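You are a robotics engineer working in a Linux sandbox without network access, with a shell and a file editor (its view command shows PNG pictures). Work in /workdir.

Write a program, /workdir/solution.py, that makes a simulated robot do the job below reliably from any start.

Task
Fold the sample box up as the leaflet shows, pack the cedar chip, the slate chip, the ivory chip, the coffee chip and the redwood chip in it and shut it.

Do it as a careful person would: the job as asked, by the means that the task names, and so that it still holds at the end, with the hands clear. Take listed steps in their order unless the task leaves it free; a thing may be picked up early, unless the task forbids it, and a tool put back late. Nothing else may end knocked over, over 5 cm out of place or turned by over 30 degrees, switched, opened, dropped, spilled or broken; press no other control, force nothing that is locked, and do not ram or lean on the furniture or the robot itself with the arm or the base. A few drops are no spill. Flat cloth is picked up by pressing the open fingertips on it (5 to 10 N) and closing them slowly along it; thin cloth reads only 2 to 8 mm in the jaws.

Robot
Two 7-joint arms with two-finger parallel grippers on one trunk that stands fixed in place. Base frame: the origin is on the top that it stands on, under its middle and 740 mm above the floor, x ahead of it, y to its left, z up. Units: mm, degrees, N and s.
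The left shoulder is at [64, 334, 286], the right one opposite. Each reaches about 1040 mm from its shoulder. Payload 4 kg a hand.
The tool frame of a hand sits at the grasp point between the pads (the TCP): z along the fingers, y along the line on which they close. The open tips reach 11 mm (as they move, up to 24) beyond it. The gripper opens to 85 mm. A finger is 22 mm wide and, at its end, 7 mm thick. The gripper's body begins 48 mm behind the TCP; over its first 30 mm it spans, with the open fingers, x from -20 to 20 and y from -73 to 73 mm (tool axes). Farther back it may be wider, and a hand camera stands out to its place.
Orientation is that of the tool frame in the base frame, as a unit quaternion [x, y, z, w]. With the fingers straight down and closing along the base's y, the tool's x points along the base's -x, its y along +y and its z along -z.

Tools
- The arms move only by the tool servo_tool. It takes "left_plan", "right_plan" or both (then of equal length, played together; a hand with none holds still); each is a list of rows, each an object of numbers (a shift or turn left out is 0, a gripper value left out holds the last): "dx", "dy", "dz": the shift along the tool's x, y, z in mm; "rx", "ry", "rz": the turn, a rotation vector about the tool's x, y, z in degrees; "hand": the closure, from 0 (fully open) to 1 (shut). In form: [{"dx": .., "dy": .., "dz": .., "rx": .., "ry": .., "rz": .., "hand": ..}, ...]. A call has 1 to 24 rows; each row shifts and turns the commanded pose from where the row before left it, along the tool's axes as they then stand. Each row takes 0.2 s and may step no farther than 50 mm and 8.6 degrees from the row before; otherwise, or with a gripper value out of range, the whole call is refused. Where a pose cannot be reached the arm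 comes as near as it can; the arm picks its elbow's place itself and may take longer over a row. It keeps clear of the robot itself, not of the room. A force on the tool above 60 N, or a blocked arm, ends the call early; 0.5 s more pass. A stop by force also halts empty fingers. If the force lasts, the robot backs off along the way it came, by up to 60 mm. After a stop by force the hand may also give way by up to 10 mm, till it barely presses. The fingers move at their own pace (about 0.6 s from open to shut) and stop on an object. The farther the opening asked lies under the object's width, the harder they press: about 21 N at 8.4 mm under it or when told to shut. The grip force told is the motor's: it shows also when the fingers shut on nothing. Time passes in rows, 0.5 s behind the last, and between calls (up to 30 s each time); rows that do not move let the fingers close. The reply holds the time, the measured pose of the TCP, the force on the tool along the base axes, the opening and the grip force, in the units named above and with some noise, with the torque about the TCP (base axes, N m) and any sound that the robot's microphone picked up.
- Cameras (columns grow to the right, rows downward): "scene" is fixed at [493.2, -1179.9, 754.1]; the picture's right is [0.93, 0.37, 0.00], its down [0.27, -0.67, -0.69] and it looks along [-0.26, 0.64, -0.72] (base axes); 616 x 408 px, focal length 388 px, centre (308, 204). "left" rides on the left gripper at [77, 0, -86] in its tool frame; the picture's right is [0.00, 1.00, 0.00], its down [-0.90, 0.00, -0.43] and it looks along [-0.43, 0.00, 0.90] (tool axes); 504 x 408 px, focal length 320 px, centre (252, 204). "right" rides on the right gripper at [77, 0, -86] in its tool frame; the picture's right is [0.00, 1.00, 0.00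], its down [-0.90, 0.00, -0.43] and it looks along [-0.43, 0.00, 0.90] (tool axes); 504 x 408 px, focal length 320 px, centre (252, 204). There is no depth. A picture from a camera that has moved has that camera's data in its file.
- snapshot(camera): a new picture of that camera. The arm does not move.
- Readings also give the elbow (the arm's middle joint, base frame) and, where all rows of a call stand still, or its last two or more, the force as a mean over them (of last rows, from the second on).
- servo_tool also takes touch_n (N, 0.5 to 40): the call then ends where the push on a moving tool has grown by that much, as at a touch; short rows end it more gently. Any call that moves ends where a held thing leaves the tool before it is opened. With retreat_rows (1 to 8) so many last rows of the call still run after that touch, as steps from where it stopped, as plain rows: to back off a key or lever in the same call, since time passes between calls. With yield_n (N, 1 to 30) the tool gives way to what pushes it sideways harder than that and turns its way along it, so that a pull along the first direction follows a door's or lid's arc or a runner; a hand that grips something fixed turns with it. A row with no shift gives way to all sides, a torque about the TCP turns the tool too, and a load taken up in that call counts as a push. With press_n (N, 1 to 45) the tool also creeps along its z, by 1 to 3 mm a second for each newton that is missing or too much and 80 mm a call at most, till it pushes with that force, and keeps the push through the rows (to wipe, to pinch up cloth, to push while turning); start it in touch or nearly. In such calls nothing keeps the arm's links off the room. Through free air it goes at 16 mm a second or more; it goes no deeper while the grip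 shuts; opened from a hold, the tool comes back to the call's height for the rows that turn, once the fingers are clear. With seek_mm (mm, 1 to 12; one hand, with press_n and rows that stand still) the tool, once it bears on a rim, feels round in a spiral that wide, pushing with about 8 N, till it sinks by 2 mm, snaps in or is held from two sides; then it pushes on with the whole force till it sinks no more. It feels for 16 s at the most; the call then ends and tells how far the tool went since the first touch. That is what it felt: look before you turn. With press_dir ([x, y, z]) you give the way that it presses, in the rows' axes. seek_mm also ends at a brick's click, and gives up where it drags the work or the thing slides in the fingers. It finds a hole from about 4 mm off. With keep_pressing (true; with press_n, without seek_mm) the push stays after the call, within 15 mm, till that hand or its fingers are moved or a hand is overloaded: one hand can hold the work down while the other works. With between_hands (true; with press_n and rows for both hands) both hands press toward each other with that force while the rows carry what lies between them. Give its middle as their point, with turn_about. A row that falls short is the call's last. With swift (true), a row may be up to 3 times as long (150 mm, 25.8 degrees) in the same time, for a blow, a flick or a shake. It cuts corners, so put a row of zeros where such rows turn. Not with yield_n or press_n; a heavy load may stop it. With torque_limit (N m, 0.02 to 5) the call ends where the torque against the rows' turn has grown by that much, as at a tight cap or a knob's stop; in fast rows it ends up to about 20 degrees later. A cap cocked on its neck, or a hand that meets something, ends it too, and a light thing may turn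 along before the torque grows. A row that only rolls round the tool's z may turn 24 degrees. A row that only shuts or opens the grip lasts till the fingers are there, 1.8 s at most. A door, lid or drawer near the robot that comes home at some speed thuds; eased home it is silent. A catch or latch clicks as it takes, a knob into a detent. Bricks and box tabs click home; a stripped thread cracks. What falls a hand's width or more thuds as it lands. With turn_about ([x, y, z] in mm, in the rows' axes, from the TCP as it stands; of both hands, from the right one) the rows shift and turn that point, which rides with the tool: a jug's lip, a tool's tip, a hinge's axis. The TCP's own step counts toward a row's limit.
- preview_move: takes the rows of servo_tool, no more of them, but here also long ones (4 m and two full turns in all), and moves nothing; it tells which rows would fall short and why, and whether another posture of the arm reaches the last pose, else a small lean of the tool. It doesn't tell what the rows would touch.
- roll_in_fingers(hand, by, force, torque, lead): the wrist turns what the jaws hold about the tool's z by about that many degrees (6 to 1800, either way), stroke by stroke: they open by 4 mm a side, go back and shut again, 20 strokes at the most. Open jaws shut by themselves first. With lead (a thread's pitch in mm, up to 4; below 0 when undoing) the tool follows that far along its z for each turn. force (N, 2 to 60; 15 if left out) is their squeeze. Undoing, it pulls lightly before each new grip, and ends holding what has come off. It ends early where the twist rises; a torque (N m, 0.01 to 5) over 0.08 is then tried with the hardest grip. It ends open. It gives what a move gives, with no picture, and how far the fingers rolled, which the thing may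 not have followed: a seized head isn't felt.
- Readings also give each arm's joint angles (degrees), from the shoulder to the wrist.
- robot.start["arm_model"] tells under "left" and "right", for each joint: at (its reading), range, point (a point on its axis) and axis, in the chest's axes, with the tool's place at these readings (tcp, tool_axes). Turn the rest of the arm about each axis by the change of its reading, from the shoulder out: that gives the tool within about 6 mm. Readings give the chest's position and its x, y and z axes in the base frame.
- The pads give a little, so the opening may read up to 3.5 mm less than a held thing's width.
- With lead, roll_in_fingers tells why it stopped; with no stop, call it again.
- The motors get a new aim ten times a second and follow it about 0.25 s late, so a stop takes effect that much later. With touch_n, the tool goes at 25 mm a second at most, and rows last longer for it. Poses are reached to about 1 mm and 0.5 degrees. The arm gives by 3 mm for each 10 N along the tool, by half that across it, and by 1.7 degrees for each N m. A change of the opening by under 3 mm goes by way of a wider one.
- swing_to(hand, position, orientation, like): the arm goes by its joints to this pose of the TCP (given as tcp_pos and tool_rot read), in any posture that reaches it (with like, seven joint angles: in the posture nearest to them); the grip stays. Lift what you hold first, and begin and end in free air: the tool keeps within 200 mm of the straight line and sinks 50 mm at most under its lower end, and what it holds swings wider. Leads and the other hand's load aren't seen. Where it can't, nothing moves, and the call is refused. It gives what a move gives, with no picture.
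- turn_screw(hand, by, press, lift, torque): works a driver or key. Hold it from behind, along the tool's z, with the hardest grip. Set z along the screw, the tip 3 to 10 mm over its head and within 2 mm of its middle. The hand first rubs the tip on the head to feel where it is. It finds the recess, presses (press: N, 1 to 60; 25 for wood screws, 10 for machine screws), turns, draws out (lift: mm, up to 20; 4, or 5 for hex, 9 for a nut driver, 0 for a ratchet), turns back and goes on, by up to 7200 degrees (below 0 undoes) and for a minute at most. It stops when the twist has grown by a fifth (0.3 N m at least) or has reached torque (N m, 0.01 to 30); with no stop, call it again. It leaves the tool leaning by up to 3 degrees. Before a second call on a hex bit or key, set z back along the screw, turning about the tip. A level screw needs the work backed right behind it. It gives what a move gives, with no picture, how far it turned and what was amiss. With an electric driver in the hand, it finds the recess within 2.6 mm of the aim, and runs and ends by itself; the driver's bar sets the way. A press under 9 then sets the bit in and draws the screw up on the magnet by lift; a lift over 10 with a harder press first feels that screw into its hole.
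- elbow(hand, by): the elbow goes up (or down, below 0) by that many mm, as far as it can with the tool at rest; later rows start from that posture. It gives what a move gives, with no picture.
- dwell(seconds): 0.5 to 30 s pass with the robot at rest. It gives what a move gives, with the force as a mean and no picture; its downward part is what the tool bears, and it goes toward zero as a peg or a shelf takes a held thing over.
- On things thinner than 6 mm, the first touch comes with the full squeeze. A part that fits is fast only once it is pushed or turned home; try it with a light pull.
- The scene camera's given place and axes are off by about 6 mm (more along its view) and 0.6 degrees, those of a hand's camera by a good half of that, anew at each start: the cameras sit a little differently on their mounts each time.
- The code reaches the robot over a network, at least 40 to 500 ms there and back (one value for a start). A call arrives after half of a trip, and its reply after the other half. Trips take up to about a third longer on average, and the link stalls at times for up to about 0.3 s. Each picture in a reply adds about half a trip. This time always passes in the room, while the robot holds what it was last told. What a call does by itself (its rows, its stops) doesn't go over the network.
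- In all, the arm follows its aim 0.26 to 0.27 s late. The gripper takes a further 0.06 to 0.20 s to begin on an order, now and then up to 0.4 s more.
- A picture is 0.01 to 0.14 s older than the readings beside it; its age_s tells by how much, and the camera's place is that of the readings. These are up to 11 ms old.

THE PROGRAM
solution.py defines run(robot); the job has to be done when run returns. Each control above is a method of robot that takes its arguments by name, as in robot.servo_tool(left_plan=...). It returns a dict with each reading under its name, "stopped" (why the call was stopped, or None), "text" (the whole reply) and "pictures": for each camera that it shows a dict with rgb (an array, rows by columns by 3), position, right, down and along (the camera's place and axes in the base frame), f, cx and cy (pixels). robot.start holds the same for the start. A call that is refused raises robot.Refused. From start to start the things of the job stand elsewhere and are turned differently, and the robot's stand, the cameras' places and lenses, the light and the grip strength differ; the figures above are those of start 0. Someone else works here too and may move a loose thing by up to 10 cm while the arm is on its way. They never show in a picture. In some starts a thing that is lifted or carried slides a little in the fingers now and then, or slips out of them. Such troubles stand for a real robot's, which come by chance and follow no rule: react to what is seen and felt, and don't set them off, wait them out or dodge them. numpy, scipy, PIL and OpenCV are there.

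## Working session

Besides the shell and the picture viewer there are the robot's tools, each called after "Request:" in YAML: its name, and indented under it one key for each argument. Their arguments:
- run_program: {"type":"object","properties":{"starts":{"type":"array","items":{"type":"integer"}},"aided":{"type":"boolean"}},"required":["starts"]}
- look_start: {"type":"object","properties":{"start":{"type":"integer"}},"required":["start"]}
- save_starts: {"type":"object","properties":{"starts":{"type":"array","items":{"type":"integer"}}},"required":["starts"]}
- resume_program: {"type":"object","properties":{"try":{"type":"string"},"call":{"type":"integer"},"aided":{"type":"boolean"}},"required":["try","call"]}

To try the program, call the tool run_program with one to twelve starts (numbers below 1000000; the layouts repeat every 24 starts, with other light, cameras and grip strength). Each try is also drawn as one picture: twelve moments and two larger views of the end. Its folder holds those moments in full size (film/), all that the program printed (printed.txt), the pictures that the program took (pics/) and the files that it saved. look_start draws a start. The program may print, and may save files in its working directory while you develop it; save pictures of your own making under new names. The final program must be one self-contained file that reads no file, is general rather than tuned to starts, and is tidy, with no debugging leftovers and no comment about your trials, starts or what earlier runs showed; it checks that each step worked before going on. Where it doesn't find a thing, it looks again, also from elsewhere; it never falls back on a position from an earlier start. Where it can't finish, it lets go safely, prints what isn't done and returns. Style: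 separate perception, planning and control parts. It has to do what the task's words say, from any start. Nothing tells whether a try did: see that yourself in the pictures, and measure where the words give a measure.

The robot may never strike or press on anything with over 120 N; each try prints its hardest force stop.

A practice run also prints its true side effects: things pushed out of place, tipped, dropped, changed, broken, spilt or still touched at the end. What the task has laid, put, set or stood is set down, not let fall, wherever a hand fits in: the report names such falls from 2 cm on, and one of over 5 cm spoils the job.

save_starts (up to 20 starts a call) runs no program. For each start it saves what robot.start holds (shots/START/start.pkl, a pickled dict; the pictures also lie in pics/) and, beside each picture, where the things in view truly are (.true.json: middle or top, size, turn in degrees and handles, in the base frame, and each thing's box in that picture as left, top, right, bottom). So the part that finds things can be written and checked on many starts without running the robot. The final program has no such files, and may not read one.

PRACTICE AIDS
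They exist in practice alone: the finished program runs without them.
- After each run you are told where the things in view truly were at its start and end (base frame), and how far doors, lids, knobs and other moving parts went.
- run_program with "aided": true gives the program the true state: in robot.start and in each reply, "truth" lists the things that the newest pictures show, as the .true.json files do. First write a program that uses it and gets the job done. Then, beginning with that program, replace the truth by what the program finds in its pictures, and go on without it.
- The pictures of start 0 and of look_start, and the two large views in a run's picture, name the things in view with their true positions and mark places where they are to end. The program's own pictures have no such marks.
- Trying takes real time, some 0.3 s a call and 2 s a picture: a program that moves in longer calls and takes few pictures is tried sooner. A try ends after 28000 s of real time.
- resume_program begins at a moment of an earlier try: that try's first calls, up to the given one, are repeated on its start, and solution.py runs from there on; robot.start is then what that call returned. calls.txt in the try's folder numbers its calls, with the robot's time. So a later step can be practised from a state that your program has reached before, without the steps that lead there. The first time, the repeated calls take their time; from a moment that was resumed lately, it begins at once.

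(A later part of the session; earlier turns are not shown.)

```bash
cd /workdir && sed -n 330,559p src/b_see.py
```

```text
        raise Trouble("the table round the blank does not show")
    colours = colours[::len(colours) // 400 + 1]
    alike = np.linalg.norm((colours[:, None] - colours) * [0.25, 1, 1], axis=-1) < 0.05
    return np.median(colours[alike[alike.sum(1).argmax()]], 0)


def like_table(colours, table):
    off = colours - table
    return (off[..., BRIGHT] > -0.7) & (abs(off[..., WARM] - 0.02) < 0.1) & (abs(off[..., GREEN]) < 0.08)


class Leaflet:
    """The leaning sheet; its frame has the origin amid its bottom edge and Y to its back."""

    def __init__(self, place, yaw):
        self.origin, self.axes = level(np.asarray(place, float)), turn(UP, yaw)

    @staticmethod
    def sheet(flat):
        return flat[:, :1] * [1, 0, 0] + flat[:, 1:] * [0, sind(LEAFLET_LEAN), cosd(LEAFLET_LEAN)]

    def corners(self):
        width, height = LEAFLET_SIZE
        wedge = [(0, 0), (height * sind(LEAFLET_LEAN), height * cosd(LEAFLET_LEAN)), (LEAFLET_DEPTH, 0)]
        return np.array([(x, y, z) for x in (-width / 2, width / 2) for y, z in wedge]) @ self.axes.T + self.origin

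    def hides(self, view, points):
        if view.project(self.corners())[1].min() < 30:
            return np.zeros(points.shape[:-1], bool)
        hull = ConvexHull(view.project(self.corners())[0]).equations
        return (view.project(points)[0] @ hull[:, :2].T + hull[:, 2] < 9).all(-1)


def printed_paper(view, table):
    """For each pixel, from 0 to 1, how much it looks like printed paper, whiter than the table; NaN on the robot."""
    off = cv2.GaussianBlur(view.colours, (0, 0), 1.0) - table
    pale = -(off[..., WARM] + off[..., GREEN])
    white = np.clip((pale - 0.03) / 0.06, 0, 1) * np.clip((0.34 - pale) / 0.08, 0, 1) * (off[..., BRIGHT] > -0.5)
    bright = view.colours[..., BRIGHT] - table[BRIGHT]
    unmarked = cv2.morphologyEx(bright, cv2.MORPH_CLOSE, np.ones((9, 9)))
    marks = cv2.GaussianBlur(np.clip((unmarked - bright) / 0.25, 0, 1) * (unmarked > -0.4), (0, 0), 8)
    paper = cv2.morphologyEx(white, cv2.MORPH_CLOSE, np.ones((7, 7))) * np.clip(marks / 0.14, 0, 1)
    robot = cv2.resize(np.isfinite(view.free).astype(np.uint8), paper.shape[::-1], interpolation=cv2.INTER_NEAREST)
    return np.where(robot, np.nan, cv2.GaussianBlur(paper, (0, 0), 1.5))


def find_leaflet(views, colour, table, near):
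    """The leaflet that stands on the table near a point, and the share of its outline that shows."""
    width, height = LEAFLET_SIZE
    points, normals = rim([(-width / 2, 0), (width / 2, 0), (width / 2, height), (-width / 2, height)], 36.0)
    inner, outer = (Leaflet.sheet(points + normals * offset) for offset in (-18, 18))
    spots, fields = disc(near, 750, 28), [printed_paper(view, colour) for view in views]
    score, x, y, yaw = search(views, fields, inner, outer, spots[table.depth(spots) > -100], 0.7, count=3)[0]
    return Leaflet((x, y), yaw), score


class Table:
    """The table's top: for four directions at right angles, how far out it reaches."""

    def __init__(self, yaw, reaches):
        self.yaw, self.reaches = yaw, np.array(reaches, float)
        self.normals = np.array([heading(yaw + 90 * k)[:2] for k in range(4)])

    def depth(self, points):
        """How far inside the table's outline the points lie."""
        return (self.reaches - points[..., :2] @ self.normals.T).min(-1)


def find_table(views, tables, box, feet, leaflet=None):
    """The nearest straight lines at which the table's colour ends, round the things that stand on it."""
    cell, half = 6.0, 150
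    standing = np.array([*feet, *box.point([[0, 0, 0], [0, 130, 0]]), *(leaflet.corners() if leaflet else ())]) - box.origin
    insets = np.where(np.arange(len(standing)) < 4, 45, -20)
    ground = level(lattice(box.origin[:2] - half * cell, box.origin[:2] + half * cell, cell))
    hidden = on_blank(box.local(ground)[..., :2], 25)
    plans = []
    for view, table in zip(views, tables):
        colours = cv2.GaussianBlur(view.colour(ground), (0, 0), 0.8)
        seen = view.shows(ground) & ~hidden & ~(leaflet.hides(view, ground) if leaflet else hidden)
        plans.append(np.dstack([colours, np.where(seen, 1 + like_table(colours, table), 0)]).astype(np.float32))

    def lines(yaw):
        """For each distance from the blank in that direction, the length of edge less that of plain table."""
        steps, inside = 0.0, 0.0
        for plan in plans:
            turned = cv2.warpAffine(plan, cv2.getRotationMatrix2D((half, half), -yaw, 1), plan.shape[:2],
                                    flags=cv2.INTER_NEAREST)
            inner, outer = turned[half - 2:-4], turned[half + 2:]
            counts = (inner[..., 3] == 2) & (outer[..., 3] > 0)
            step = np.linalg.norm(inner[..., :3] - outer[..., :3], axis=-1)
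            steps, inside = steps + np.clip(step / 0.12, 0, 1) * counts, inside + counts
        return cell * ((steps - 0.55 * inside) / np.maximum(inside, 1)).sum(1), (inside > 0).sum(1)

    def edge(yaw):
        score, plain = lines(yaw)
        least = (standing @ heading(yaw) + insets).max()
        score[:int(least / cell)] = 0
        if score.max() < 45:
            return 0.0, max(cell * max(np.flatnonzero(plain > 10), default=0), least)
        first = np.flatnonzero(score >= max(0.4 * score.max(), 45))[0]
        band = np.maximum(score[first:first + 5] - 0.4 * score[first:first + 5].max(), 0)
        return score[first:first + 5].max(), cell * (first + band @ np.arange(len(band)) / band.sum())

    yaw = max(np.arange(0, 90, 1.0), key=lambda yaw: sum(edge(yaw + 90 * k)[0] for k in range(4)))
    return Table(yaw, [edge(yaw + 90 * k)[1] + box.origin @ heading(yaw + 90 * k) for k in range(4)])


def find_clutter(views, tables, table, known):
    """Points over the table that no view shows empty, other than those over the `known` blocks."""
    ground = level(lattice((-700, -1300), (1100, 1300), 10))
    bare = table.depth(ground) < 15
    for middle, axes, half in known:
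        bare |= (abs((ground - middle) @ axes)[..., :2] < half[:2] + 15).all(-1)

    def seen_through(points):
        return np.any([view.shows(points) & like_table(view.colour(points), colour) for view, colour in zip(views, tables)], 0)

    layers = [ground[ndimage.binary_opening(~bare & ~seen_through(ground), np.ones((5, 5)))]]
    for _ in range(int(CLUTTER_HEIGHT // 20)):
        above = layers[-1] + UP * 20
        layers.append(above[~seen_through(above)] if len(above) else above)
    return np.concatenate(layers)


# ---- the chips -----------------------------------------------------------------------

def chip_edges(view, centres, axes, reach):
    """For chips at these centres, the colour step across each side's top and bottom edge (chip, side, top or bottom)."""
    normals = np.array([axes[:, 0], axes[:, 1], -axes[:, 0], -axes[:, 1]])
    halves = np.tile(CHIP[:2], 2) / 2
    spread = np.linspace(-0.8, 0.8, 5)[:, None] * np.roll(halves[:, None] * normals, 1, 0)[:, None]
    edges = (halves[:, None] * normals)[:, None, None] + spread[:, None] + np.outer(FLIPS, axes[:, 2] * CHIP[2] / 2)[:, None]
    inner, outer = (view.colour(centres[:, None, None, None] + edges + sign * reach * normals[:, None, None]) for sign in (-1, 1))
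    steps = np.linalg.norm(inner - outer, axis=-1)
    steps[:, :, 1] *= ((view.place()[0] - centres) @ normals.T > halves)[..., None]
    return steps


def chip_shown(view, chip):
    return view.shows(chip.centre + level(CHIP_OUTLINE) @ chip.axes.T).all()


def fit_chip(views, chip, reach=12.0, twist=12.0):
    """The chip near this guess that fits the pictures best, and how clear its faintest side is (1 is clear)."""
    views = [view for view in views if chip_shown(view, chip)]
    if not views:
        return chip, 0.0
    for span, step, turns in ((reach, 3.0, np.arange(-twist, twist + 1, 6)), (3.0, 0.75, np.arange(-4.5, 5, 1.5))):
        centres = chip.centre + level(lattice((-span, -span), (span, span), step).reshape(-1, 2)) @ chip.ground.T
        scores = np.array([sum(np.tanh(chip_edges(view, centres, axes, step + 0.5) / 0.3).mean((1, 3)) @ [1, 0.7]
                               for view in views) for axes in (chip.axes @ turn(UP, change) for change in turns)])
        change, centre = np.unravel_index(scores.argmax(), scores.shape)
        chip = Chip(centres[centre], chip.yaw + turns[change], chip.ground)
    sides = [np.clip(chip_edges(view, chip.centre[None], chip.axes, 2.5)[0].max(1) / 0.16, 0, 1).mean(1) for view in views]
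    return chip, np.mean(sides, 0).min()


def lies_free(views, backgrounds, chip):
    """The share of background beside the chip, on the side with least of it."""
    points, normals = rim(CHIP_OUTLINE, 8.0)
    beside = chip.centre + np.array([level(points + 11 * normals, z * CHIP[2] / 2) for z in FLIPS]) @ chip.axes.T
    free = [backgrounds[view](beside).any(0) for view in views if chip_shown(view, chip)]
    return min(np.mean(free, 0)[normals @ side > 0.5].mean() for side in ((1, 0), (0, 1), (-1, 0), (0, -1))) if free else 0.0


def find_chips(backgrounds, centres, ground=np.eye(3)):
    """(Clearness, chip) for the chips near these centres, clearest first.

    For each view, `backgrounds` tells which of the points round a chip look as they should.
    """
    guesses, circle = [], np.array([ground @ heading(azimuth) for azimuth in range(0, 360, 20)])
    square = level(lattice((-30, -30), (30, 30), 15).reshape(-1, 2), CHIP[2] / 2) @ ground.T
    for view, background in backgrounds.items():
        seen = centres[view.shows(centres[:, None] + 38 * circle[::2]).all(1)]
        ring, patch = seen[:, None] + 56 * circle - ground[:, 2] * CHIP[2] / 2, view.colour(seen[:, None] + square)
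        seen = seen[(background(ring).mean(1) > 0.55) & (np.linalg.norm(patch.std(1), axis=-1) > 0.05)]
        for yaw in range(0, 180, 12) if len(seen) else ():
            sides = np.clip(chip_edges(view, seen, ground @ turn(UP, yaw), 5.0).max(2) / 0.2, 0, 1).mean(2)
            guesses += [(score, *centre, yaw) for score, centre in zip(sides.min(1) + sides.mean(1), seen) if score > 1.2]
    guesses, found = np.array(sorted(guesses, reverse=True)).reshape(-1, 5), []
    while len(guesses) and len(found) < 12:
        near = [view for view in backgrounds if view.project(guesses[0, 1:4])[1] < 750]
        chip, clearness = fit_chip(near, Chip(guesses[0, 1:4], guesses[0, 4], ground), 18.0, 18.0)
        if all(np.linalg.norm(chip.centre - known.centre) > 40 for _, known in found):
            found.append((clearness * (0.6 + 0.4 * lies_free(near, backgrounds, chip)), chip))
        guesses = guesses[np.linalg.norm(guesses[:, 1:4] - guesses[0, 1:4], axis=1) > 42]
    return sorted(found, key=lambda entry: -entry[0])


def chips_on_table(views, tables, table, leaflet):
    centres = level(lattice((-700, -1300), (1100, 1300), 7).reshape(-1, 2), CHIP[2] / 2)
    backgrounds = {view: lambda points, view=view, colour=colour: like_table(view.colour(points), colour) & ~leaflet.hides(view, points)
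                   for view, colour in zip(views, tables)}
    return find_chips(backgrounds, centres[table.depth(centres) > 0])


def card_colour(views, box):
    """The colour of the flat blank, in views of one camera."""
    flat = lattice((-160, -190), (160, 340), 10).reshape(-1, 2)
    points = box.point(level(flat[on_blank(flat, -10)], CARD))
    return np.median(np.concatenate([view.colour(points)[view.shows(points)] for view in views]), 0)


def explained(view, card, blocks):
    """For each pixel, 1 where it has the card's colour or shows one of the blocks, else 0."""
    off = view.colours - card
    mask = ((abs(off[..., WARM] - 0.08) < 0.26) & (abs(off[..., GREEN]) < 0.15)).astype(np.float32)
    for middle, axes, half in blocks:
        uv, depth = view.project(middle + list(itertools.product(FLIPS, repeat=3)) * (half + 2) @ axes.T)
        if depth.min() > 30:
            cv2.fillConvexPoly(mask, cv2.convexHull(uv.astype(np.int32)), 1.0)
    return mask


def chips_on_card(views, cards, box, packed):
    """(Clearness, chip) for the chips, other than the `packed` blocks, that lie level with the base or with the lid."""
    backgrounds = {view: lambda points, view=view, mask=explained(view, card, packed): sampled(mask, view.project(points)[0]) > 0.5
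                   for view, card in zip(views, cards)}
    flat, found = lattice((-160, -190), (160, 340), 7).reshape(-1, 2), []
    for carrier in ("base", "lid"):
        rot = box.placement(carrier)[0]
        under = [covers(panel, flat) for panel in NET if box.placement(panel)[0][:, 2] @ rot[:, 2] > 0.995]
        centres = box.point(level(flat[np.any(under, 0)], CARD + CHIP[2] / 2), carrier)
        found += find_chips(backgrounds, centres, rot @ box.axes.T)

    def foreign(chip):
        top = chip.centre + level(lattice((-15, -28), (15, 28), 5).reshape(-1, 2), CHIP[2] / 2) @ chip.axes.T
        return min((backgrounds[view](top).mean() for view in views if chip_shown(view, chip)), default=1) < 0.25

    return [(clearness, chip) for clearness, chip in found if foreign(chip)]
```

```bash
cd /workdir && cat src/a_geom.py src/d_ctl.py
```

```text
"""Folds the sample box, packs the five chips and shuts the lid.

Parts: geometry (the blank's net), perception, planning, control, and the job itself.
Lengths are in mm, angles in degrees, forces in N.
"""
import contextlib
import copy
import itertools
import re

import cv2
import numpy as np
from scipy import ndimage, sparse
from scipy.sparse.csgraph import dijkstra
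from scipy.spatial import ConvexHull, KDTree
from scipy.spatial.distance import cdist
from scipy.spatial.transform import Rotation

# ======================================================================================
# Geometry
# ======================================================================================

UP = np.array([0.0, 0.0, 1.0])
FLIPS = (1, -1)


class Trouble(Exception):
    """A step could not be planned or did not work."""


def unit(v):
    v = np.asarray(v, float)
    return v / np.maximum(np.linalg.norm(v, axis=-1, keepdims=True), 1e-9)


def dot(a, b):
    return np.sum(a * b, axis=-1)


def turn(axis, degrees):
    x, y, z = unit(axis)
    cross = np.array([[0, -z, y], [z, 0, -x], [-y, x, 0]])
    return np.eye(3) + sind(degrees) * cross + (1 - cosd(degrees)) * cross @ cross


def cosd(degrees):
    return np.cos(np.radians(degrees))


def sind(degrees):
    return np.sin(np.radians(degrees))


def wrap(degrees, period=360.0):
    return (degrees + period / 2) % period - period / 2


def heading(degrees):
    return np.array([cosd(degrees), sind(degrees), 0.0])


def bearing(v):
    return np.degrees(np.arctan2(v[..., 1], v[..., 0]))


def tool_frame(along, closing):
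    """Orientation of a hand whose fingers point `along` and close along `closing`."""
    z = unit(along)
    y = unit(closing - z * (closing @ z))
    return np.column_stack([np.cross(y, z), y, z])


def tip_reach(width):
    """How far the fingertips stand out beyond the TCP at this opening."""
    return np.sqrt(57.5 ** 2 - (width / 2 - 5.7) ** 2) - 33.0


def level(points, height=0.0):
    return np.concatenate([points, np.full((*points.shape[:-1], 1), height)], -1)


def lattice(low, high, step):
    return np.stack(np.meshgrid(*[np.arange(a, b + step / 2, step) for a, b in zip(low, high)], indexing="ij"), -1)


def disc(middle, radius, step):
    """The points (x, y) of a lattice that lie within a circle."""
    points = lattice((-radius, -radius), (radius, radius), step).reshape(-1, 2)
    return points[np.linalg.norm(points, axis=1) <= radius] + np.asarray(middle)[:2]


def rim(outline, step, margin=3.0):
    """Points along a polygon's sides, with their outward normals."""
    outline = np.asarray(outline, float)
    ahead = np.roll(outline, -1, 0)
    winding = np.sign(np.sum(outline[:, 0] * ahead[:, 1] - outline[:, 1] * ahead[:, 0]))
    points, normals = [], []
    for a, b in zip(outline, ahead):
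        length = np.linalg.norm(b - a) - 2 * margin
        count = int(round(length / step))
        along = unit(b - a)
        points += [a + along * (margin + length * (k + 0.5) / count) for k in range(count)]
        normals += [winding * np.array([along[1], -along[0]])] * max(count, 0)
    return np.array(points).reshape(-1, 2), np.array(normals).reshape(-1, 2)


CARD = 3.0
WALL = 48.0
CHIP = np.array([45.0, 70.0, 19.0])
CHIP_OUTLINE = CHIP[:2] / 2 * [(-1, -1), (1, -1), (1, 1), (-1, 1)]
SIDE_X, EAR_Y, END_Y, LID_Y, FLAP_Y, WING_X = 111.5, 83.3, 86.5, 134.4, 297.7, 107.0


def _net():
    """The flat blank: panel -> (parent, point on its crease, direction away from it, outline).

    The origin is the middle of the base, X runs to the right side and Y towards the lid.
    """
    def strip(half, y0, y1):
        return [(-half, y0), (half, y0), (half, y1), (-half, y1)]

    inner = [(109.5, -141.5), (106.5, -186.5), (80, -186.5), (78, -189.3), (48.5, -189.3), (46.5, -186.5)]
    net = {
        "base": (None, (0, 0), (0, 1), strip(SIDE_X, -END_Y, END_Y)),
        "front wall": ("base", (0, -END_Y), (0, -1), strip(SIDE_X, -END_Y, -134.6)),
        "wall top": ("front wall", (0, -134.6), (0, -1), strip(110.0, -134.6, -141.5)),
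        "inner wall": ("wall top", (0, -141.5), (0, -1), inner + [(-x, y) for x, y in inner[::-1]]),
        "back wall": ("base", (0, END_Y), (0, 1), strip(SIDE_X, END_Y, LID_Y)),
        "lid": ("back wall", (0, LID_Y), (0, 1), strip(WING_X, LID_Y, FLAP_Y)),
        "lid flap": ("lid", (0, FLAP_Y), (0, 1), [(-102, FLAP_Y), (102, FLAP_Y), (90, 336), (-90, 336)]),
    }
    for word, s in (("right", 1), ("left", -1)):
        def mirrored(points):
            return [(s * x, y) for x, y in points]

        side = word + " side"
        net[side] = ("base", (s * SIDE_X, 0), (s, 0),
                     mirrored([(SIDE_X, -EAR_Y), (159.5, -EAR_Y), (159.5, EAR_Y), (SIDE_X, EAR_Y)]))
        net[word + " front ear"] = (side, (s * 136, -EAR_Y), (0, -1), mirrored(
            [(114.5, -EAR_Y), (114.5, -142), (147.5, -142), (157.5, -123.5), (157.5, -EAR_Y)]))
        net[word + " back ear"] = (side, (s * 136, EAR_Y), (0, 1), mirrored(
            [(114.5, EAR_Y), (114.5, 137.5), (147.5, 137.5), (157.5, 118.5), (157.5, EAR_Y)]))
        net[word + " lid wing"] = ("lid", (s * WING_X, 225), (s, 0), mirrored(
            [(WING_X, 140), (117, 146), (126, 152), (137, 167), (146.8, 185), (146.5, 275), (WING_X, 290)]))
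    return {name: (parent, np.array([*at, CARD / 2]), np.array([*out, 0.0]), np.array(outline, float))
            for name, (parent, at, out, outline) in net.items()}


NET = _net()
HULLS = {panel: ConvexHull(NET[panel][3]).equations for panel in NET}
SIDES, WINGS = ("left side", "right side"), ("left lid wing", "right lid wing")


def covers(panel, flat, margin=0.0):
    return (flat @ HULLS[panel][:, :2].T + HULLS[panel][:, 2] < margin).all(-1)


def on_blank(flat, margin=0.0):
    return np.any([covers(panel, flat, margin) for panel in NET], 0)


def family(panel):
    """The panel and all that hang on it."""
    return [panel] + [member for child in NET if NET[child][0] == panel for member in family(child)]


def limb(panel):
    """All the panels of the chain on the base that this one belongs to."""
    return family(panel) if NET[panel][0] == "base" else limb(NET[panel][0])


def side_sign(panel):
    return np.sign(NET[panel][1][0])


def _spots(panel):
    outline = NET[panel][3]
    face = lattice(outline.min(0) + 40, outline.max(0), 42).reshape(-1, 2)
    return np.concatenate([outline, rim(outline, 35.0)[0], face[covers(panel, face, -20)]])


PANEL_SPOTS = {panel: _spots(panel) for panel in NET}


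class Box:
    """Where the blank lies, how far each crease is folded, and whether it is tipped onto an end wall."""

    def __init__(self, origin, yaw, angles=None, rests_on="base"):
        self.origin = np.array([origin[0], origin[1], 0.0])
        self.yaw, self.rests_on = float(yaw), rests_on
        self.angles = dict.fromkeys(NET, 0.0) | (angles or {})
        self.axes = turn(UP, self.yaw)
        self._placed = {None: self._hinged(self.axes, self.origin, rests_on, -self.angles[rests_on])}

    @staticmethod
    def _hinged(rot, shift, panel, angle):
        _, at, (x, y, _), _ = NET[panel]
        own = turn((y, -x, 0), angle)
        return rot @ own, shift + rot @ (at - own @ at)

    def folded(self, angles, rests_on=None):
        return Box(self.origin, self.yaw, self.angles | angles, rests_on or self.rests_on)

    def moved(self, x, y, yaw):
        return Box((x, y), yaw, self.angles, self.rests_on)

    def placement(self, panel=None):
        """Rotation and shift that take the panel from the flat net to the base frame."""
        if panel not in self._placed:
            self._placed[panel] = self._hinged(*self.placement(NET[panel][0]), panel, self.angles[panel])
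        return self._placed[panel]

    def point(self, p, panel=None):
        rot, shift = self.placement(panel)
        return np.asarray(p, float) @ rot.T + shift

    def local(self, p):
        return (np.asarray(p, float) - self.origin) @ self.axes

    def crease(self, panel):
        """A point on the panel's crease, its unfolded direction and the side it folds to."""
        parent, at, out, _ = NET[panel]
        rot = self.placement(parent)[0]
        return self.point(at, parent), rot @ out, rot @ UP

    def plates(self, panels=NET):
        """The panels as blocks (middle, axes, half sizes)."""
        spans = {panel: (NET[panel][3].min(0), NET[panel][3].max(0)) for panel in panels}
        return [(self.point([*(low + high) / 2, CARD / 2], panel), self.placement(panel)[0],
                 np.array([*(high - low) / 2, CARD / 2])) for panel, (low, high) in spans.items()]

    def card_points(self):
        """Points along all the panels' edges and over their faces."""
        return np.concatenate([self.point(level(spots, CARD / 2), panel) for panel, spots in PANEL_SPOTS.items()])

    def balance_point(self):
        middles, _, halves = (np.array(part) for part in zip(*self.plates()))
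        return np.average(middles, 0, halves.prod(1))


class Chip:
    """A chip lying flat: its middle, the direction of its short side, and how the ground under it is tipped."""

    def __init__(self, centre, yaw, ground=np.eye(3)):
        self.centre, self.yaw, self.ground = np.asarray(centre, float), float(yaw), ground
        self.axes = ground @ turn(UP, self.yaw)
        self.block = self.centre, self.axes, CHIP / 2


# ======================================================================================
# Control
# ======================================================================================

class Hands:
    """Turns poses into servo rows and keeps the latest readings."""

    def __init__(self, robot, planner):
        self.robot, self.planner, self.arms, self.reading = robot, planner, planner.arms, robot.start
        self.aim = {hand: self.pose(hand) for hand in HANDS}
        self.clicks = 0

    def note(self, reply):
        if "left_tcp_pos" in reply:
            self.reading = reply
        self.clicks += sum(line.count("click") for line in reply["text"].splitlines() if "heard" in line)
        return reply

    def pose(self, hand):
        return (np.array(self.reading[hand + "_tcp_pos"], float),
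                Rotation.from_quat(self.reading[hand + "_tool_rot"]).as_matrix(), self.width(hand))

    def body(self, hand):
        return self.arms[hand].spheres(*self.pose(hand), np.array(self.reading[hand + "_elbow"], float))

    def force(self, hand):
        return np.array(self.reading[hand + "_force"], float)

    def width(self, hand):
        return float(np.clip(self.reading[hand + "_width"], 0, OPEN))

    def holds(self, hand):
        """Whether the fingers press on something thicker than card."""
        return self.width(hand) > max(self.aim[hand][2] + 8, 15) and self.reading[hand + "_gripper_force"] > 5

    def picture(self, camera):
        return self.note(self.robot.snapshot(camera=camera))["pictures"][camera]

    def dwell(self, seconds):
        self.note(self.robot.dwell(seconds=seconds))

    def waypoints(self, paths, step):
        """Equally long paths, cut into poses that are one row apart."""
        last, points = dict(self.aim), []
        for poses in zip(*paths.values()):
            spins = [Rotation.from_matrix(last[hand][1].T @ pose[1]).as_rotvec(degrees=True) for hand, pose in zip(paths, poses)]
            count = int(max(np.ceil(max(np.linalg.norm(pose[0] - last[hand][0]) / step, np.linalg.norm(spin) / 8.0, 1))
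                            for hand, pose, spin in zip(paths, poses, spins)))
            for t in np.arange(1, count) / count:
                points.append({hand: (last[hand][0] * (1 - t) + pose[0] * t,
                                      last[hand][1] @ turn(spin, np.linalg.norm(spin) * t), last[hand][2])
                               for hand, pose, spin in zip(paths, poses, spins)})
            points.append(dict(zip(paths, poses)))
            last |= points[-1]
        return points

    def rows(self, hand, points):
        rows = []
        for (p, rot, _), (q, goal, width) in itertools.pairwise([self.aim[hand]] + [point[hand] for point in points]):
            values = [*(q - p) @ rot, *Rotation.from_matrix(rot.T @ goal).as_rotvec(degrees=True), np.clip(1 - width / OPEN, 0, 1)]
            rows.append(dict(zip(("dx", "dy", "dz", "rx", "ry", "rz", "hand"), map(float, values))))
        return rows

    def forecast(self, hand, points):
        """Row by row: how far the elbow strays from the planned posture, and the arm's gaps to the room and the other arm."""
        arm, joints, body, rows = self.arms[hand], np.array(self.reading[hand + "_joint angles"]), self.body(other(hand)), []
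        for pose in (point[hand] for point in points):
            joints, elbow = arm.follow(joints, pose)
            centres, radii = (part[LINKS] for part in arm.spheres(*pose, elbow))
            stray = np.linalg.norm(elbow - arm.posture(*pose[:2])[0]) + 100 * (joints[5] < 9 or abs(joints[6]) > 173)
            rows.append((stray, (self.planner.room.gap(centres) - radii).min(), body_gap(centres, radii, body)))
        return np.array(rows).T

    def rows_in_shape(self, hand, points, free):
        """Sees to it that the elbow is where the planner counts on it, and tells for how many rows it stays so."""
        for again in (False, True):
            stray, *gaps = self.forecast(hand, points[:24])
            amiss = (stray > (50 if free else 80)) | (stray > 15) & (np.min(gaps, 0) < 12)
            count = np.append(amiss, True).argmax()
            if count >= min(3, len(points)):
                return count
            if not again:
                self.reshape(hand) if free else self.note(self.robot.elbow(hand=hand, by=300))
        if gaps[0][:3].min() < -8 and stray[:3].max() > 15:
            raise Trouble(f"the {hand} elbow would touch something")
        return 3

    def reshape(self, hand):
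        """In free air, brings the arm to the planned posture."""
        p, rot, width = self.aim[hand]
        if self.reading[hand + "_joint angles"][5] < 0:
            p = p + UP * max(300 - p[2], 0)
        try:
            self.note(self.robot.swing_to(hand=hand, position=p.tolist(), like=self.arms[hand].joints((p, rot)).tolist(),
                                          orientation=Rotation.from_matrix(rot).as_quat().tolist()))
        except self.robot.Refused:
            self.note(self.robot.elbow(hand=hand, by=300))
        self.aim[hand] = opened(self.pose(hand), width)

    def settle(self, hand):
        """Reshapes the arm if it is not in the planned posture."""
        if self.forecast(hand, [self.aim])[0, 0] > 20:
            self.reshape(hand)

    def move(self, paths, step=45.0, holding=False, free=False, **options):
        """Runs one or both hands through their poses; True if a touch ended the move early."""
        points = self.waypoints(paths, step)
        while points:
            count = 24 if options else min(self.rows_in_shape(hand, points, free) for hand in paths)
            batch = points[:count]
            reply = self.note(self.robot.servo_tool(**{hand + "_plan": self.rows(hand, batch) for hand in paths}, **options))
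            stopped, points = reply["stopped"] or "", points[count:]
            self.aim |= batch[-1]
            if not (stopped or options or "out of reach" in reply["text"] or "short by" in reply["text"]):
                continue
            for hand in paths:
                self.resync(hand)
            if "left the tool" in stopped and not holding:
                row = re.search(r"row (\d+)", stopped)
                points = batch[int(row.group(1)) if row else count:] + points
            elif stopped and "touch_n" in options and "as much as was asked" in stopped:
                return True
            elif stopped or not options and max(np.linalg.norm(self.aim[hand][0] - batch[-1][hand][0]) for hand in paths) > 12:
                raise Trouble(f"the move of the {' and '.join(paths)} hand ended early: {stopped or 'out of reach'}")
            if points:
                points = self.waypoints({hand: [point[hand] for point in points] for hand in paths}, 48.0)
        return False

    def go(self, hand, poses, step=45.0, **options):
        return self.move({hand: poses}, step, **options)

    def arrive(self, hand, poses, step=45.0, **options):
        """A move that ends in free air, where the reading tells the true aim."""
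        self.go(hand, list(poses) + [poses[-1]] * 2, step, **options)
        self.aim[hand] = opened(self.pose(hand), poses[-1][2])

    def cruise(self, hand, poses, holding=False):
        """A move through free air that ends in the planned posture."""
        self.arrive(hand, poses, holding=holding, free=True)
        self.settle(hand)

    def resync(self, hand):
        """Takes the pose that the arm is told to hold from its measured pose and its give under load."""
        p, rot, _ = self.pose(hand)
        self.aim[hand] = p - rot @ (rot.T @ self.force(hand) * [0.15, 0.15, 0.35]), rot, self.aim[hand][2]

    def press(self, hand, force, rows=8, **options):
        """Pushes straight down with a set force."""
        self.go(hand, [self.aim[hand]] * rows, press_n=float(force),
                press_dir=[float(v) for v in -self.aim[hand][1][2]], **options)

    def lift(self, hand, height=70.0):
        """Eases off what the hand presses on and rises."""
        self.resync(hand)
        self.arrive(hand, [lifted(self.aim[hand], up) for up in (6, 12, height)])
```

```bash
cd /workdir && sed -n 380,615p src/c_plan.py; grep -n "def \|^class " src/c_steps.py
```

```text
        for q in map(along, detours()):
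            if margin(q).min() >= need:
                return [(*pose, goal[2]) for pose in zip(*arm.decode(q))][:-1] + [goal]
        raise Trouble(f"no free path for the {hand} hand")

    def waiting_poses(self, hand, now, plates, body):
        """Poses on its own side in which an idle hand is well out of the way, nearest first."""
        arm = self.arms[hand]
        q = np.array([(azimuth * np.sign(arm.foot[1]), radius, height, 0, 0, 0) for azimuth in range(-30, 121, 15)
                      for radius in (320, 420, 520) for height in (240, 340, 440)], float)
        p, rot = arm.decode(q)
        margin = np.minimum(self.margin(hand, (p, rot, now[2]), plates), body_gap(*arm.spheres(p, rot, now[2]), body) - 50)
        costs = np.linalg.norm(p - now[0], axis=1) + 15 * np.maximum(25 - margin, 0)
        return [(p[k], rot[k], now[2]) for k in np.argsort(costs) if margin[k] > -25]

    def lookouts(self, hand, target, way, distance, width, plates):
        """(Cost, pose) from which the hand's camera sees the target about along `way`, best first."""
        arm = self.arms[hand]
        rot = np.array([turn(heading(azimuth), lean) @ tool_frame(-UP, heading(roll)) for roll in range(0, 360, 20)
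                        for lean, azimuth in [(0, 0), *itertools.product((15, 30, 45), range(0, 360, 30))]] * 3)
        distances = np.repeat([distance, distance + 70, distance + 150], len(rot) // 3)
        gaze = rot @ unit(arm.gaze + [0.08, 0, 0])
        p = target - gaze * distances[:, None] - rot @ arm.lens
        margin = self.margin(hand, (p, rot, width), plates)
        costs = (np.degrees(np.arccos(np.clip(gaze @ unit(way), -1, 1))) + 40 * (1 + rot[:, 2, 2])
                 + 0.12 * (distances - distance) + np.maximum(20 - margin, 0))
        return [(costs[k], (p[k], rot[k], width)) for k in np.argsort(costs) if margin[k] >= 5]

    def survey_spots(self, box, seen, spacing):
        """Points spread over the table round the box, away from those `seen`, in the order of a short tour."""
        table = self.room.table
        spots = lattice((-960, -960), (960, 960), 40).reshape(-1, 2) @ turn(UP, table.yaw)[:2, :2].T + box.origin[:2]
        spots = level(spots[(table.depth(spots) > 110) & (np.linalg.norm(spots - box.origin[:2], axis=1) < 700)])
        spots, tour = spots[self.room.gap(spots + UP * 200) > 35], list(seen)
        while len(spots := spots[np.linalg.norm(spots[:, None] - np.array(tour), axis=-1).min(1) > spacing]):
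            tour.append(spots[np.argmin(np.linalg.norm(spots - tour[-1], axis=1))])
        return tour[len(seen):]

    def picks(self, hand, chip, plates):
        """For each grip with which the hand can take the chip or set it down, the least cost and the turn for it."""
        variants, ways = list(itertools.product(CHIP_GRIPS, (0, 180))), {}
        with self.only(neighbour for neighbour in self.chips if neighbour is not chip):
            margins = np.min([self.margin(hand, stack([chip_pose(chip, *variant, height) for variant in variants]),
                                          plates, touching=True) for height in (5, 45, HOVER)], axis=0)
        for (grip, turned), margin in zip(variants, margins):
            if margin >= 0:
                ways[grip] = min(ways.get(grip, (np.inf, 0)), (abs(np.array(grip)) @ [0.3, 0.4, 8] + max(12 - margin, 0), turned))
        return ways

    def store(self, chip, plates, busy):
        """The hand, grip, new place and turn with which to set a chip aside, away from the `busy` points."""
        spots = level(lattice(chip.centre[:2] - 640, chip.centre[:2] + 640, 40).reshape(-1, 2), CHIP[2] / 2)
        taken = np.array([known.centre for known in self.chips])
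        apart = KDTree(busy).query(spots)[0]
        free = ((self.room.table.depth(spots) > 70) & (self.room.gap(spots) > 75) & (apart > 75)
                & (KDTree(taken).query(spots)[0] > 105) & (block_gap(spots[:, None], 50.0, plates) > 25))
        costs = 0.03 * np.linalg.norm(spots - chip.centre, axis=1) - 0.1 * np.minimum(apart, 220)
        picks, choices = {hand: self.picks(hand, chip, plates) for hand in HANDS}, []
        for cost, spot in sorted(zip(costs[free], spots[free]), key=lambda entry: entry[0])[:30]:
            for there in (Chip(spot, yaw) for yaw in (0, 60, 120)):
                sets = {hand: self.picks(hand, there, plates) for hand in HANDS}
                later = sum(min([way[0] for way in ways.values()] + [25]) for ways in sets.values()) / 2
                choices += [(cost + later + picks[hand][grip][0] + sets[hand][grip][0], hand, grip, there, sets[hand][grip][1])
                            for hand in HANDS for grip in picks[hand].keys() & sets[hand].keys()]
        if not choices:
            raise Trouble("there is no place to set a chip aside")
        return min(choices, key=lambda choice: choice[0])[1:]

    # ---- steps on the box ------------------------------------------------------------

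    def usable(self, hand, part, box, most):
        """Indices, costs and spheres of the variants of a part that the hand can do where the box lies."""
        arm = self.arms[hand]
        index = np.flatnonzero(self.room.table.depth(box.origin + part.footing @ box.axes.T) >= 25)
        for keys in (-1, slice(None)):
            p, rot = box.origin + part.poses[0][index, keys] @ box.axes.T, box.axes @ part.poses[1][index, keys]
            reached = (arm.slack(p, rot) >= 0).reshape(len(index), -1 if len(index) else 1).all(1)
            index, p, rot = index[reached], p[reached], rot[reached]
        some = np.unique(np.linspace(0, len(index) - 1, min(len(index), most)).astype(int))
        index, poses = index[some], (p[some], rot[some], part.poses[2][index[some]])
        if not len(index):
            return index, index, None
        centres, radii = arm.spheres(*poses)
        margin = np.minimum(self.arm_margin(hand, poses, [chip.block for chip in self.chips]),
                            block_gap(centres[..., LINKS, :], radii[LINKS], placed_blocks(box, part.plates)) - 8).min(1)
        if part.errand is not None:
            margin = np.minimum(margin, hand_margin(part.errand[index], placed_blocks(box, part.plates), False).min(1))
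        costs = part.costs[index] + 1.5 * np.maximum(16 - margin, 0)
        order = [k for k in np.argsort(costs) if margin[k] >= 0]
        return index[order], costs[order], (centres[order], radii)

    def box_gap(self, points):
        """Least gap between points of the card (..., point, xyz) and the room or a chip."""
        return np.minimum(self.room.gap(points, True).min(-1), block_gap(points, 0.0, [chip.block for chip in self.chips]))

    def assign(self, step, box, bound=np.inf):
        """The cost and the hands' shares of the best way to do a step where the box lies, if under `bound`."""
        room = self.room.table.depth(box.origin + step.footing @ box.axes.T).min()
        if room >= 0 and step.swept is not None:
            room = min(room, self.box_gap(box.origin + step.swept @ box.axes.T) - 4)
        best, extra = (bound, None), 1.5 * max(12 - room, 0) if room >= 0 else np.inf
        if step.then and extra < bound:
            extra += self.assign(step.then, box, bound)[0]
        for hand in step.hands if extra < bound else ():
            index, costs, spheres = self.usable(hand, step.parts[0], box, 150)
            if not len(index) or costs[0] + extra >= best[0]:
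                continue
            if len(step.parts) == 1:
                best = costs[0] + extra, [Share(hand, step.parts[0], index[0])]
                continue
            helps, help_costs, help_spheres = self.usable(other(hand), step.parts[1], box, 400)
            for k in range(min(len(index), 14) if len(helps) else 0):
                first = Share(hand, step.parts[0], index[k])
                totals = extra + costs[k] + help_costs
                if step.together:
                    totals = totals + step.together(first.variant, step.parts[1].variants[helps].T)
                tried = [j for j in np.argsort(totals) if totals[j] < best[0]]
                tried = tried[::len(tried) // 40 + 1]
                if tried:
                    body = spheres[0][k].reshape(-1, 3), np.tile(spheres[1], len(spheres[0][k]))
                    gaps = body_gap(help_spheres[0][tried], help_spheres[1], body).min(1)
                    totals = np.where(gaps >= 16, totals[tried] + np.maximum(26 - gaps, 0), np.inf)
                    if totals.min() < best[0]:
                        best = totals.min(), [first, Share(other(hand), step.parts[1], helps[tried[totals.argmin()]])]
        return best


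class Moves:
    """The places to which the box can be slid, holding it in the ways that some parts offer."""

    TWIST, REGRIP = 10.0, 200.0

    def __init__(self, planner, box, parts, turning, stride):
        self.planner, self.box, self.stride = planner, box, stride
        shape = box.moved(0, 0, 0)
        self.points, self.balance = shape.card_points(), np.array([shape.balance_point(), (0, 0, 0)])
        offsets = self.stride * np.arange(-14, 15)
        twists = self.TWIST * np.arange(360 // self.TWIST if turning else 1)
        grid = np.stack(np.meshgrid(offsets, offsets, twists, indexing="ij"), -1) + [*box.origin[:2], box.yaw]
        start = (14, 14, 0)
        gone = np.linalg.norm(wrap(grid - grid[start], np.array([1e6, 1e6, 360])) * [1, 1, 3], axis=-1)
        floor = np.minimum(4.0, self.room(grid[start][None])[0] - 3 + 0.2 * np.maximum(gone - self.stride, 0))
        fits = self.support(grid) >= floor
        fits[fits] = self.room(grid[fits]) >= floor[fits]
        number = np.where(fits, np.cumsum(fits).reshape(fits.shape) - 1, -1)
        self.places, self.start = grid[fits], number[start]
        self.grips = [Share(hand, part, index) for hand in HANDS for part in parts for index in range(len(part.costs))]

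        links = [(number[:-1], number[1:], self.stride), (number[:, :-1], number[:, 1:], self.stride),
                 (number, np.roll(number, 1, 2), 2.5 * self.TWIST)]
        a, b, length = np.concatenate([np.stack([u, v, 0 * u + cost], -1)[(u >= 0) & (v >= 0)] for u, v, cost in links]).T
        a, b, count, edges = a.astype(int), b.astype(int), len(self.places), []
        cramped = np.maximum(14 - self.room(self.places), 0)
        for layer, grip in enumerate(self.grips, 1):
            margin = self.reach(grip, self.places)
            held, both = np.flatnonzero(margin >= 0), (margin[a] >= 0) & (margin[b] >= 0)
            strain = 0.5 * cramped + 0.15 * np.maximum(12 - margin, 0)
            edges.append((a[both] + layer * count, b[both] + layer * count, (length * (1 + strain[a] + strain[b]))[both]))
            edges.append((held, held + layer * count, (self.REGRIP / 2 + 4 * grip.part.costs[grip.index] + 30 * strain)[held]))
        tails, heads, weights = map(np.concatenate, zip(*edges))
        graph = sparse.csr_matrix((weights, (tails, heads)), shape=[(len(self.grips) + 1) * count] * 2)
        costs, self.previous = dijkstra(graph, directed=False, indices=self.start, return_predecessors=True)
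        self.costs = costs[:count] / 50

    @staticmethod
    def frames(places):
        cos, sin, zero = cosd(places[..., 2]), sind(places[..., 2]), 0 * places[..., 2]
        axes = np.stack([cos, -sin, zero, sin, cos, zero, zero, zero, zero + 1], -1).reshape(*zero.shape, 3, 3)
        return level(places[..., :2])[..., None, :], axes

    def support(self, places):
        """How much farther the box could go towards the table's edge without tipping."""
        origin, axes = self.frames(places)
        return self.planner.room.table.depth(origin + self.balance @ np.swapaxes(axes, -1, -2)).min(-1) - 28

    def room(self, places):
        gaps = [self.planner.box_gap(origin + self.points @ np.swapaxes(axes, -1, -2))
                for origin, axes in map(self.frames, batches(places, 500))]
        return np.minimum(self.support(places), np.concatenate(gaps))

    def reach(self, grip, places):
        origin, axes = self.frames(places)
        p, rot, width = (part[grip.index] for part in grip.part.poses)
        p, rot = origin + p @ np.swapaxes(axes, -1, -2), axes[:, None] @ rot
        margin = self.planner.arms[grip.hand].slack(p, rot).min(1)
        chips = [chip.block for chip in self.planner.chips]
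        for some in batches(np.flatnonzero(margin >= 0), 2000):
            margin[some] = self.planner.arm_margin(grip.hand, (p[some], rot[some], width), chips).min(1)
        return margin

    def best_place(self, steps, bound, patience=200):
        """The least cost under `bound` of one of the steps and the way there, and the place for it or None."""
        found, since = None, 0
        strides = np.round((self.places - self.places[self.start]) / [self.stride, self.stride, self.TWIST]).astype(int)
        coarse = (strides.sum(1) % 2 == 0) & (strides[:, 2] % 2 == 0)
        for group in (coarse, ~coarse):
            for place in sorted(np.flatnonzero(group & np.isfinite(self.costs)), key=self.costs.__getitem__):
                if self.costs[place] >= bound or since > patience:
                    break
                for step in steps:
                    cost, shares = self.planner.assign(step, self.box.moved(*self.places[place]), bound - self.costs[place])
                    if shares:
                        bound, found = cost + self.costs[place], place
                since += found is not None
            if np.isfinite(bound):
                break
        return bound, found

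    def legs(self, place):
        """The grips and, for each, the places (x, y, yaw) through which it takes the box to a place."""
        nodes = [place]
        while nodes[-1] != self.start:
            nodes.append(self.previous[nodes[-1]])
        legs = []
        for layer, run in itertools.groupby(nodes[::-1], lambda node: node // len(self.places)):
            if layer:
                places = self.places[np.array(list(run)) % len(self.places)]
                places[:, 2] = np.unwrap(places[:, 2], period=360)
                legs.append((self.grips[layer - 1], self.straightened(self.grips[layer - 1], places)))
        return legs

    def straightened(self, grip, places):
        """Closely spaced places along a path with its corners cut where that costs no clearance."""
        def line(u, v):
            return np.linspace(u, v, int(np.linalg.norm((v - u) * [1, 1, 3]) / 20) + 2)

        path, at = [places[:1]], 0
        while at < len(places) - 1:
            for to in range(len(places) - 1, at, -1):
                cut, around = line(places[at], places[to]), places[at:to + 1]
                if to == at + 1 or (self.room(cut).min() >= min(self.room(around).min(), 14) - 2
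                                    and self.reach(grip, cut).min() >= min(self.reach(grip, around).min(), 12) - 2):
                    break
            path.append(cut[1:])
            at = to
        return np.concatenate(path)
12:def except_for(*panels):
17:def stylus(box, crease, along, pitch, flip, edgewise=False):
26:    def pose(x, z, width=0.0, tilt=0.0):
33:def on_outside(angle, radius):
38:def holding(shape, spots, states=()):
40:    def path(box, x, y, azimuth, pitch, flip):
54:def dragging(shape):
56:    def path(box, azimuth, pitch):
65:def side_grip(box, side, along, pitch, flip, height=22.0, width=0.0, out=0.0):
71:def closing_on_side(box, side, *grip):
79:def gripping(shape, side):
87:def best_slide(planner, box, steps, bound):
101:def uncovering(planner, box, spot):
112:def squaring(shape, side):
116:def raising_side(shape, side):
118:    def path(box, along, pitch, flip):
135:def turning_ear(shape, ear):
140:    def path(box, roll, lean, azimuth):
145:        def pose(a):
162:def tilting(shape, wall):
169:    def path(box, sign, pitch, flip):
182:def bending_over(box, along, pitch, flip, first_pitch):
186:    def behind(wall, bend, back=0):
200:def catching(box, along, pitch, flip):
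211:def rolling(shape):
213:    def path(box, along, pitch, flip, first_pitch):
232:def crimping(shape, panel):
237:    def path(box, skew, flip):
240:        def pose(a, raised=1.0, askew=0.0, width=0.0, back=0.0):
264:def flattening(shape):
266:    def path(box, along, pitch, flip):
279:def chip_pose(chip, grip, turned, height, gap=CHIP_GAP):
287:def chip_path(chip, grip, turned):
291:def free_slots(packed):
302:def slot_place(box, slot):
306:def packing(shape, slot, packed, chip, hand, picks):
308:    def path(box, *variant):
322:def lid_edge_angle(box):
327:def creasing_lid(shape):
329:    def path(box, pitch, flip, lean):
333:        def pose(out, height):
336:        def behind(a, back=0):
343:    def stop(box, pitch, lean, flip):
356:def tucking(shape):
360:    def path(box, sign, pitch, flip):
363:        def on(a, out=0.0, radius=128.0, off=0.0):
372:        def behind(a, back=0):
386:def closing_lid(shape):
390:    def path(box, along, pitch, flip):
394:        def on_lid(a, y):
397:        def astride(a, front):
```

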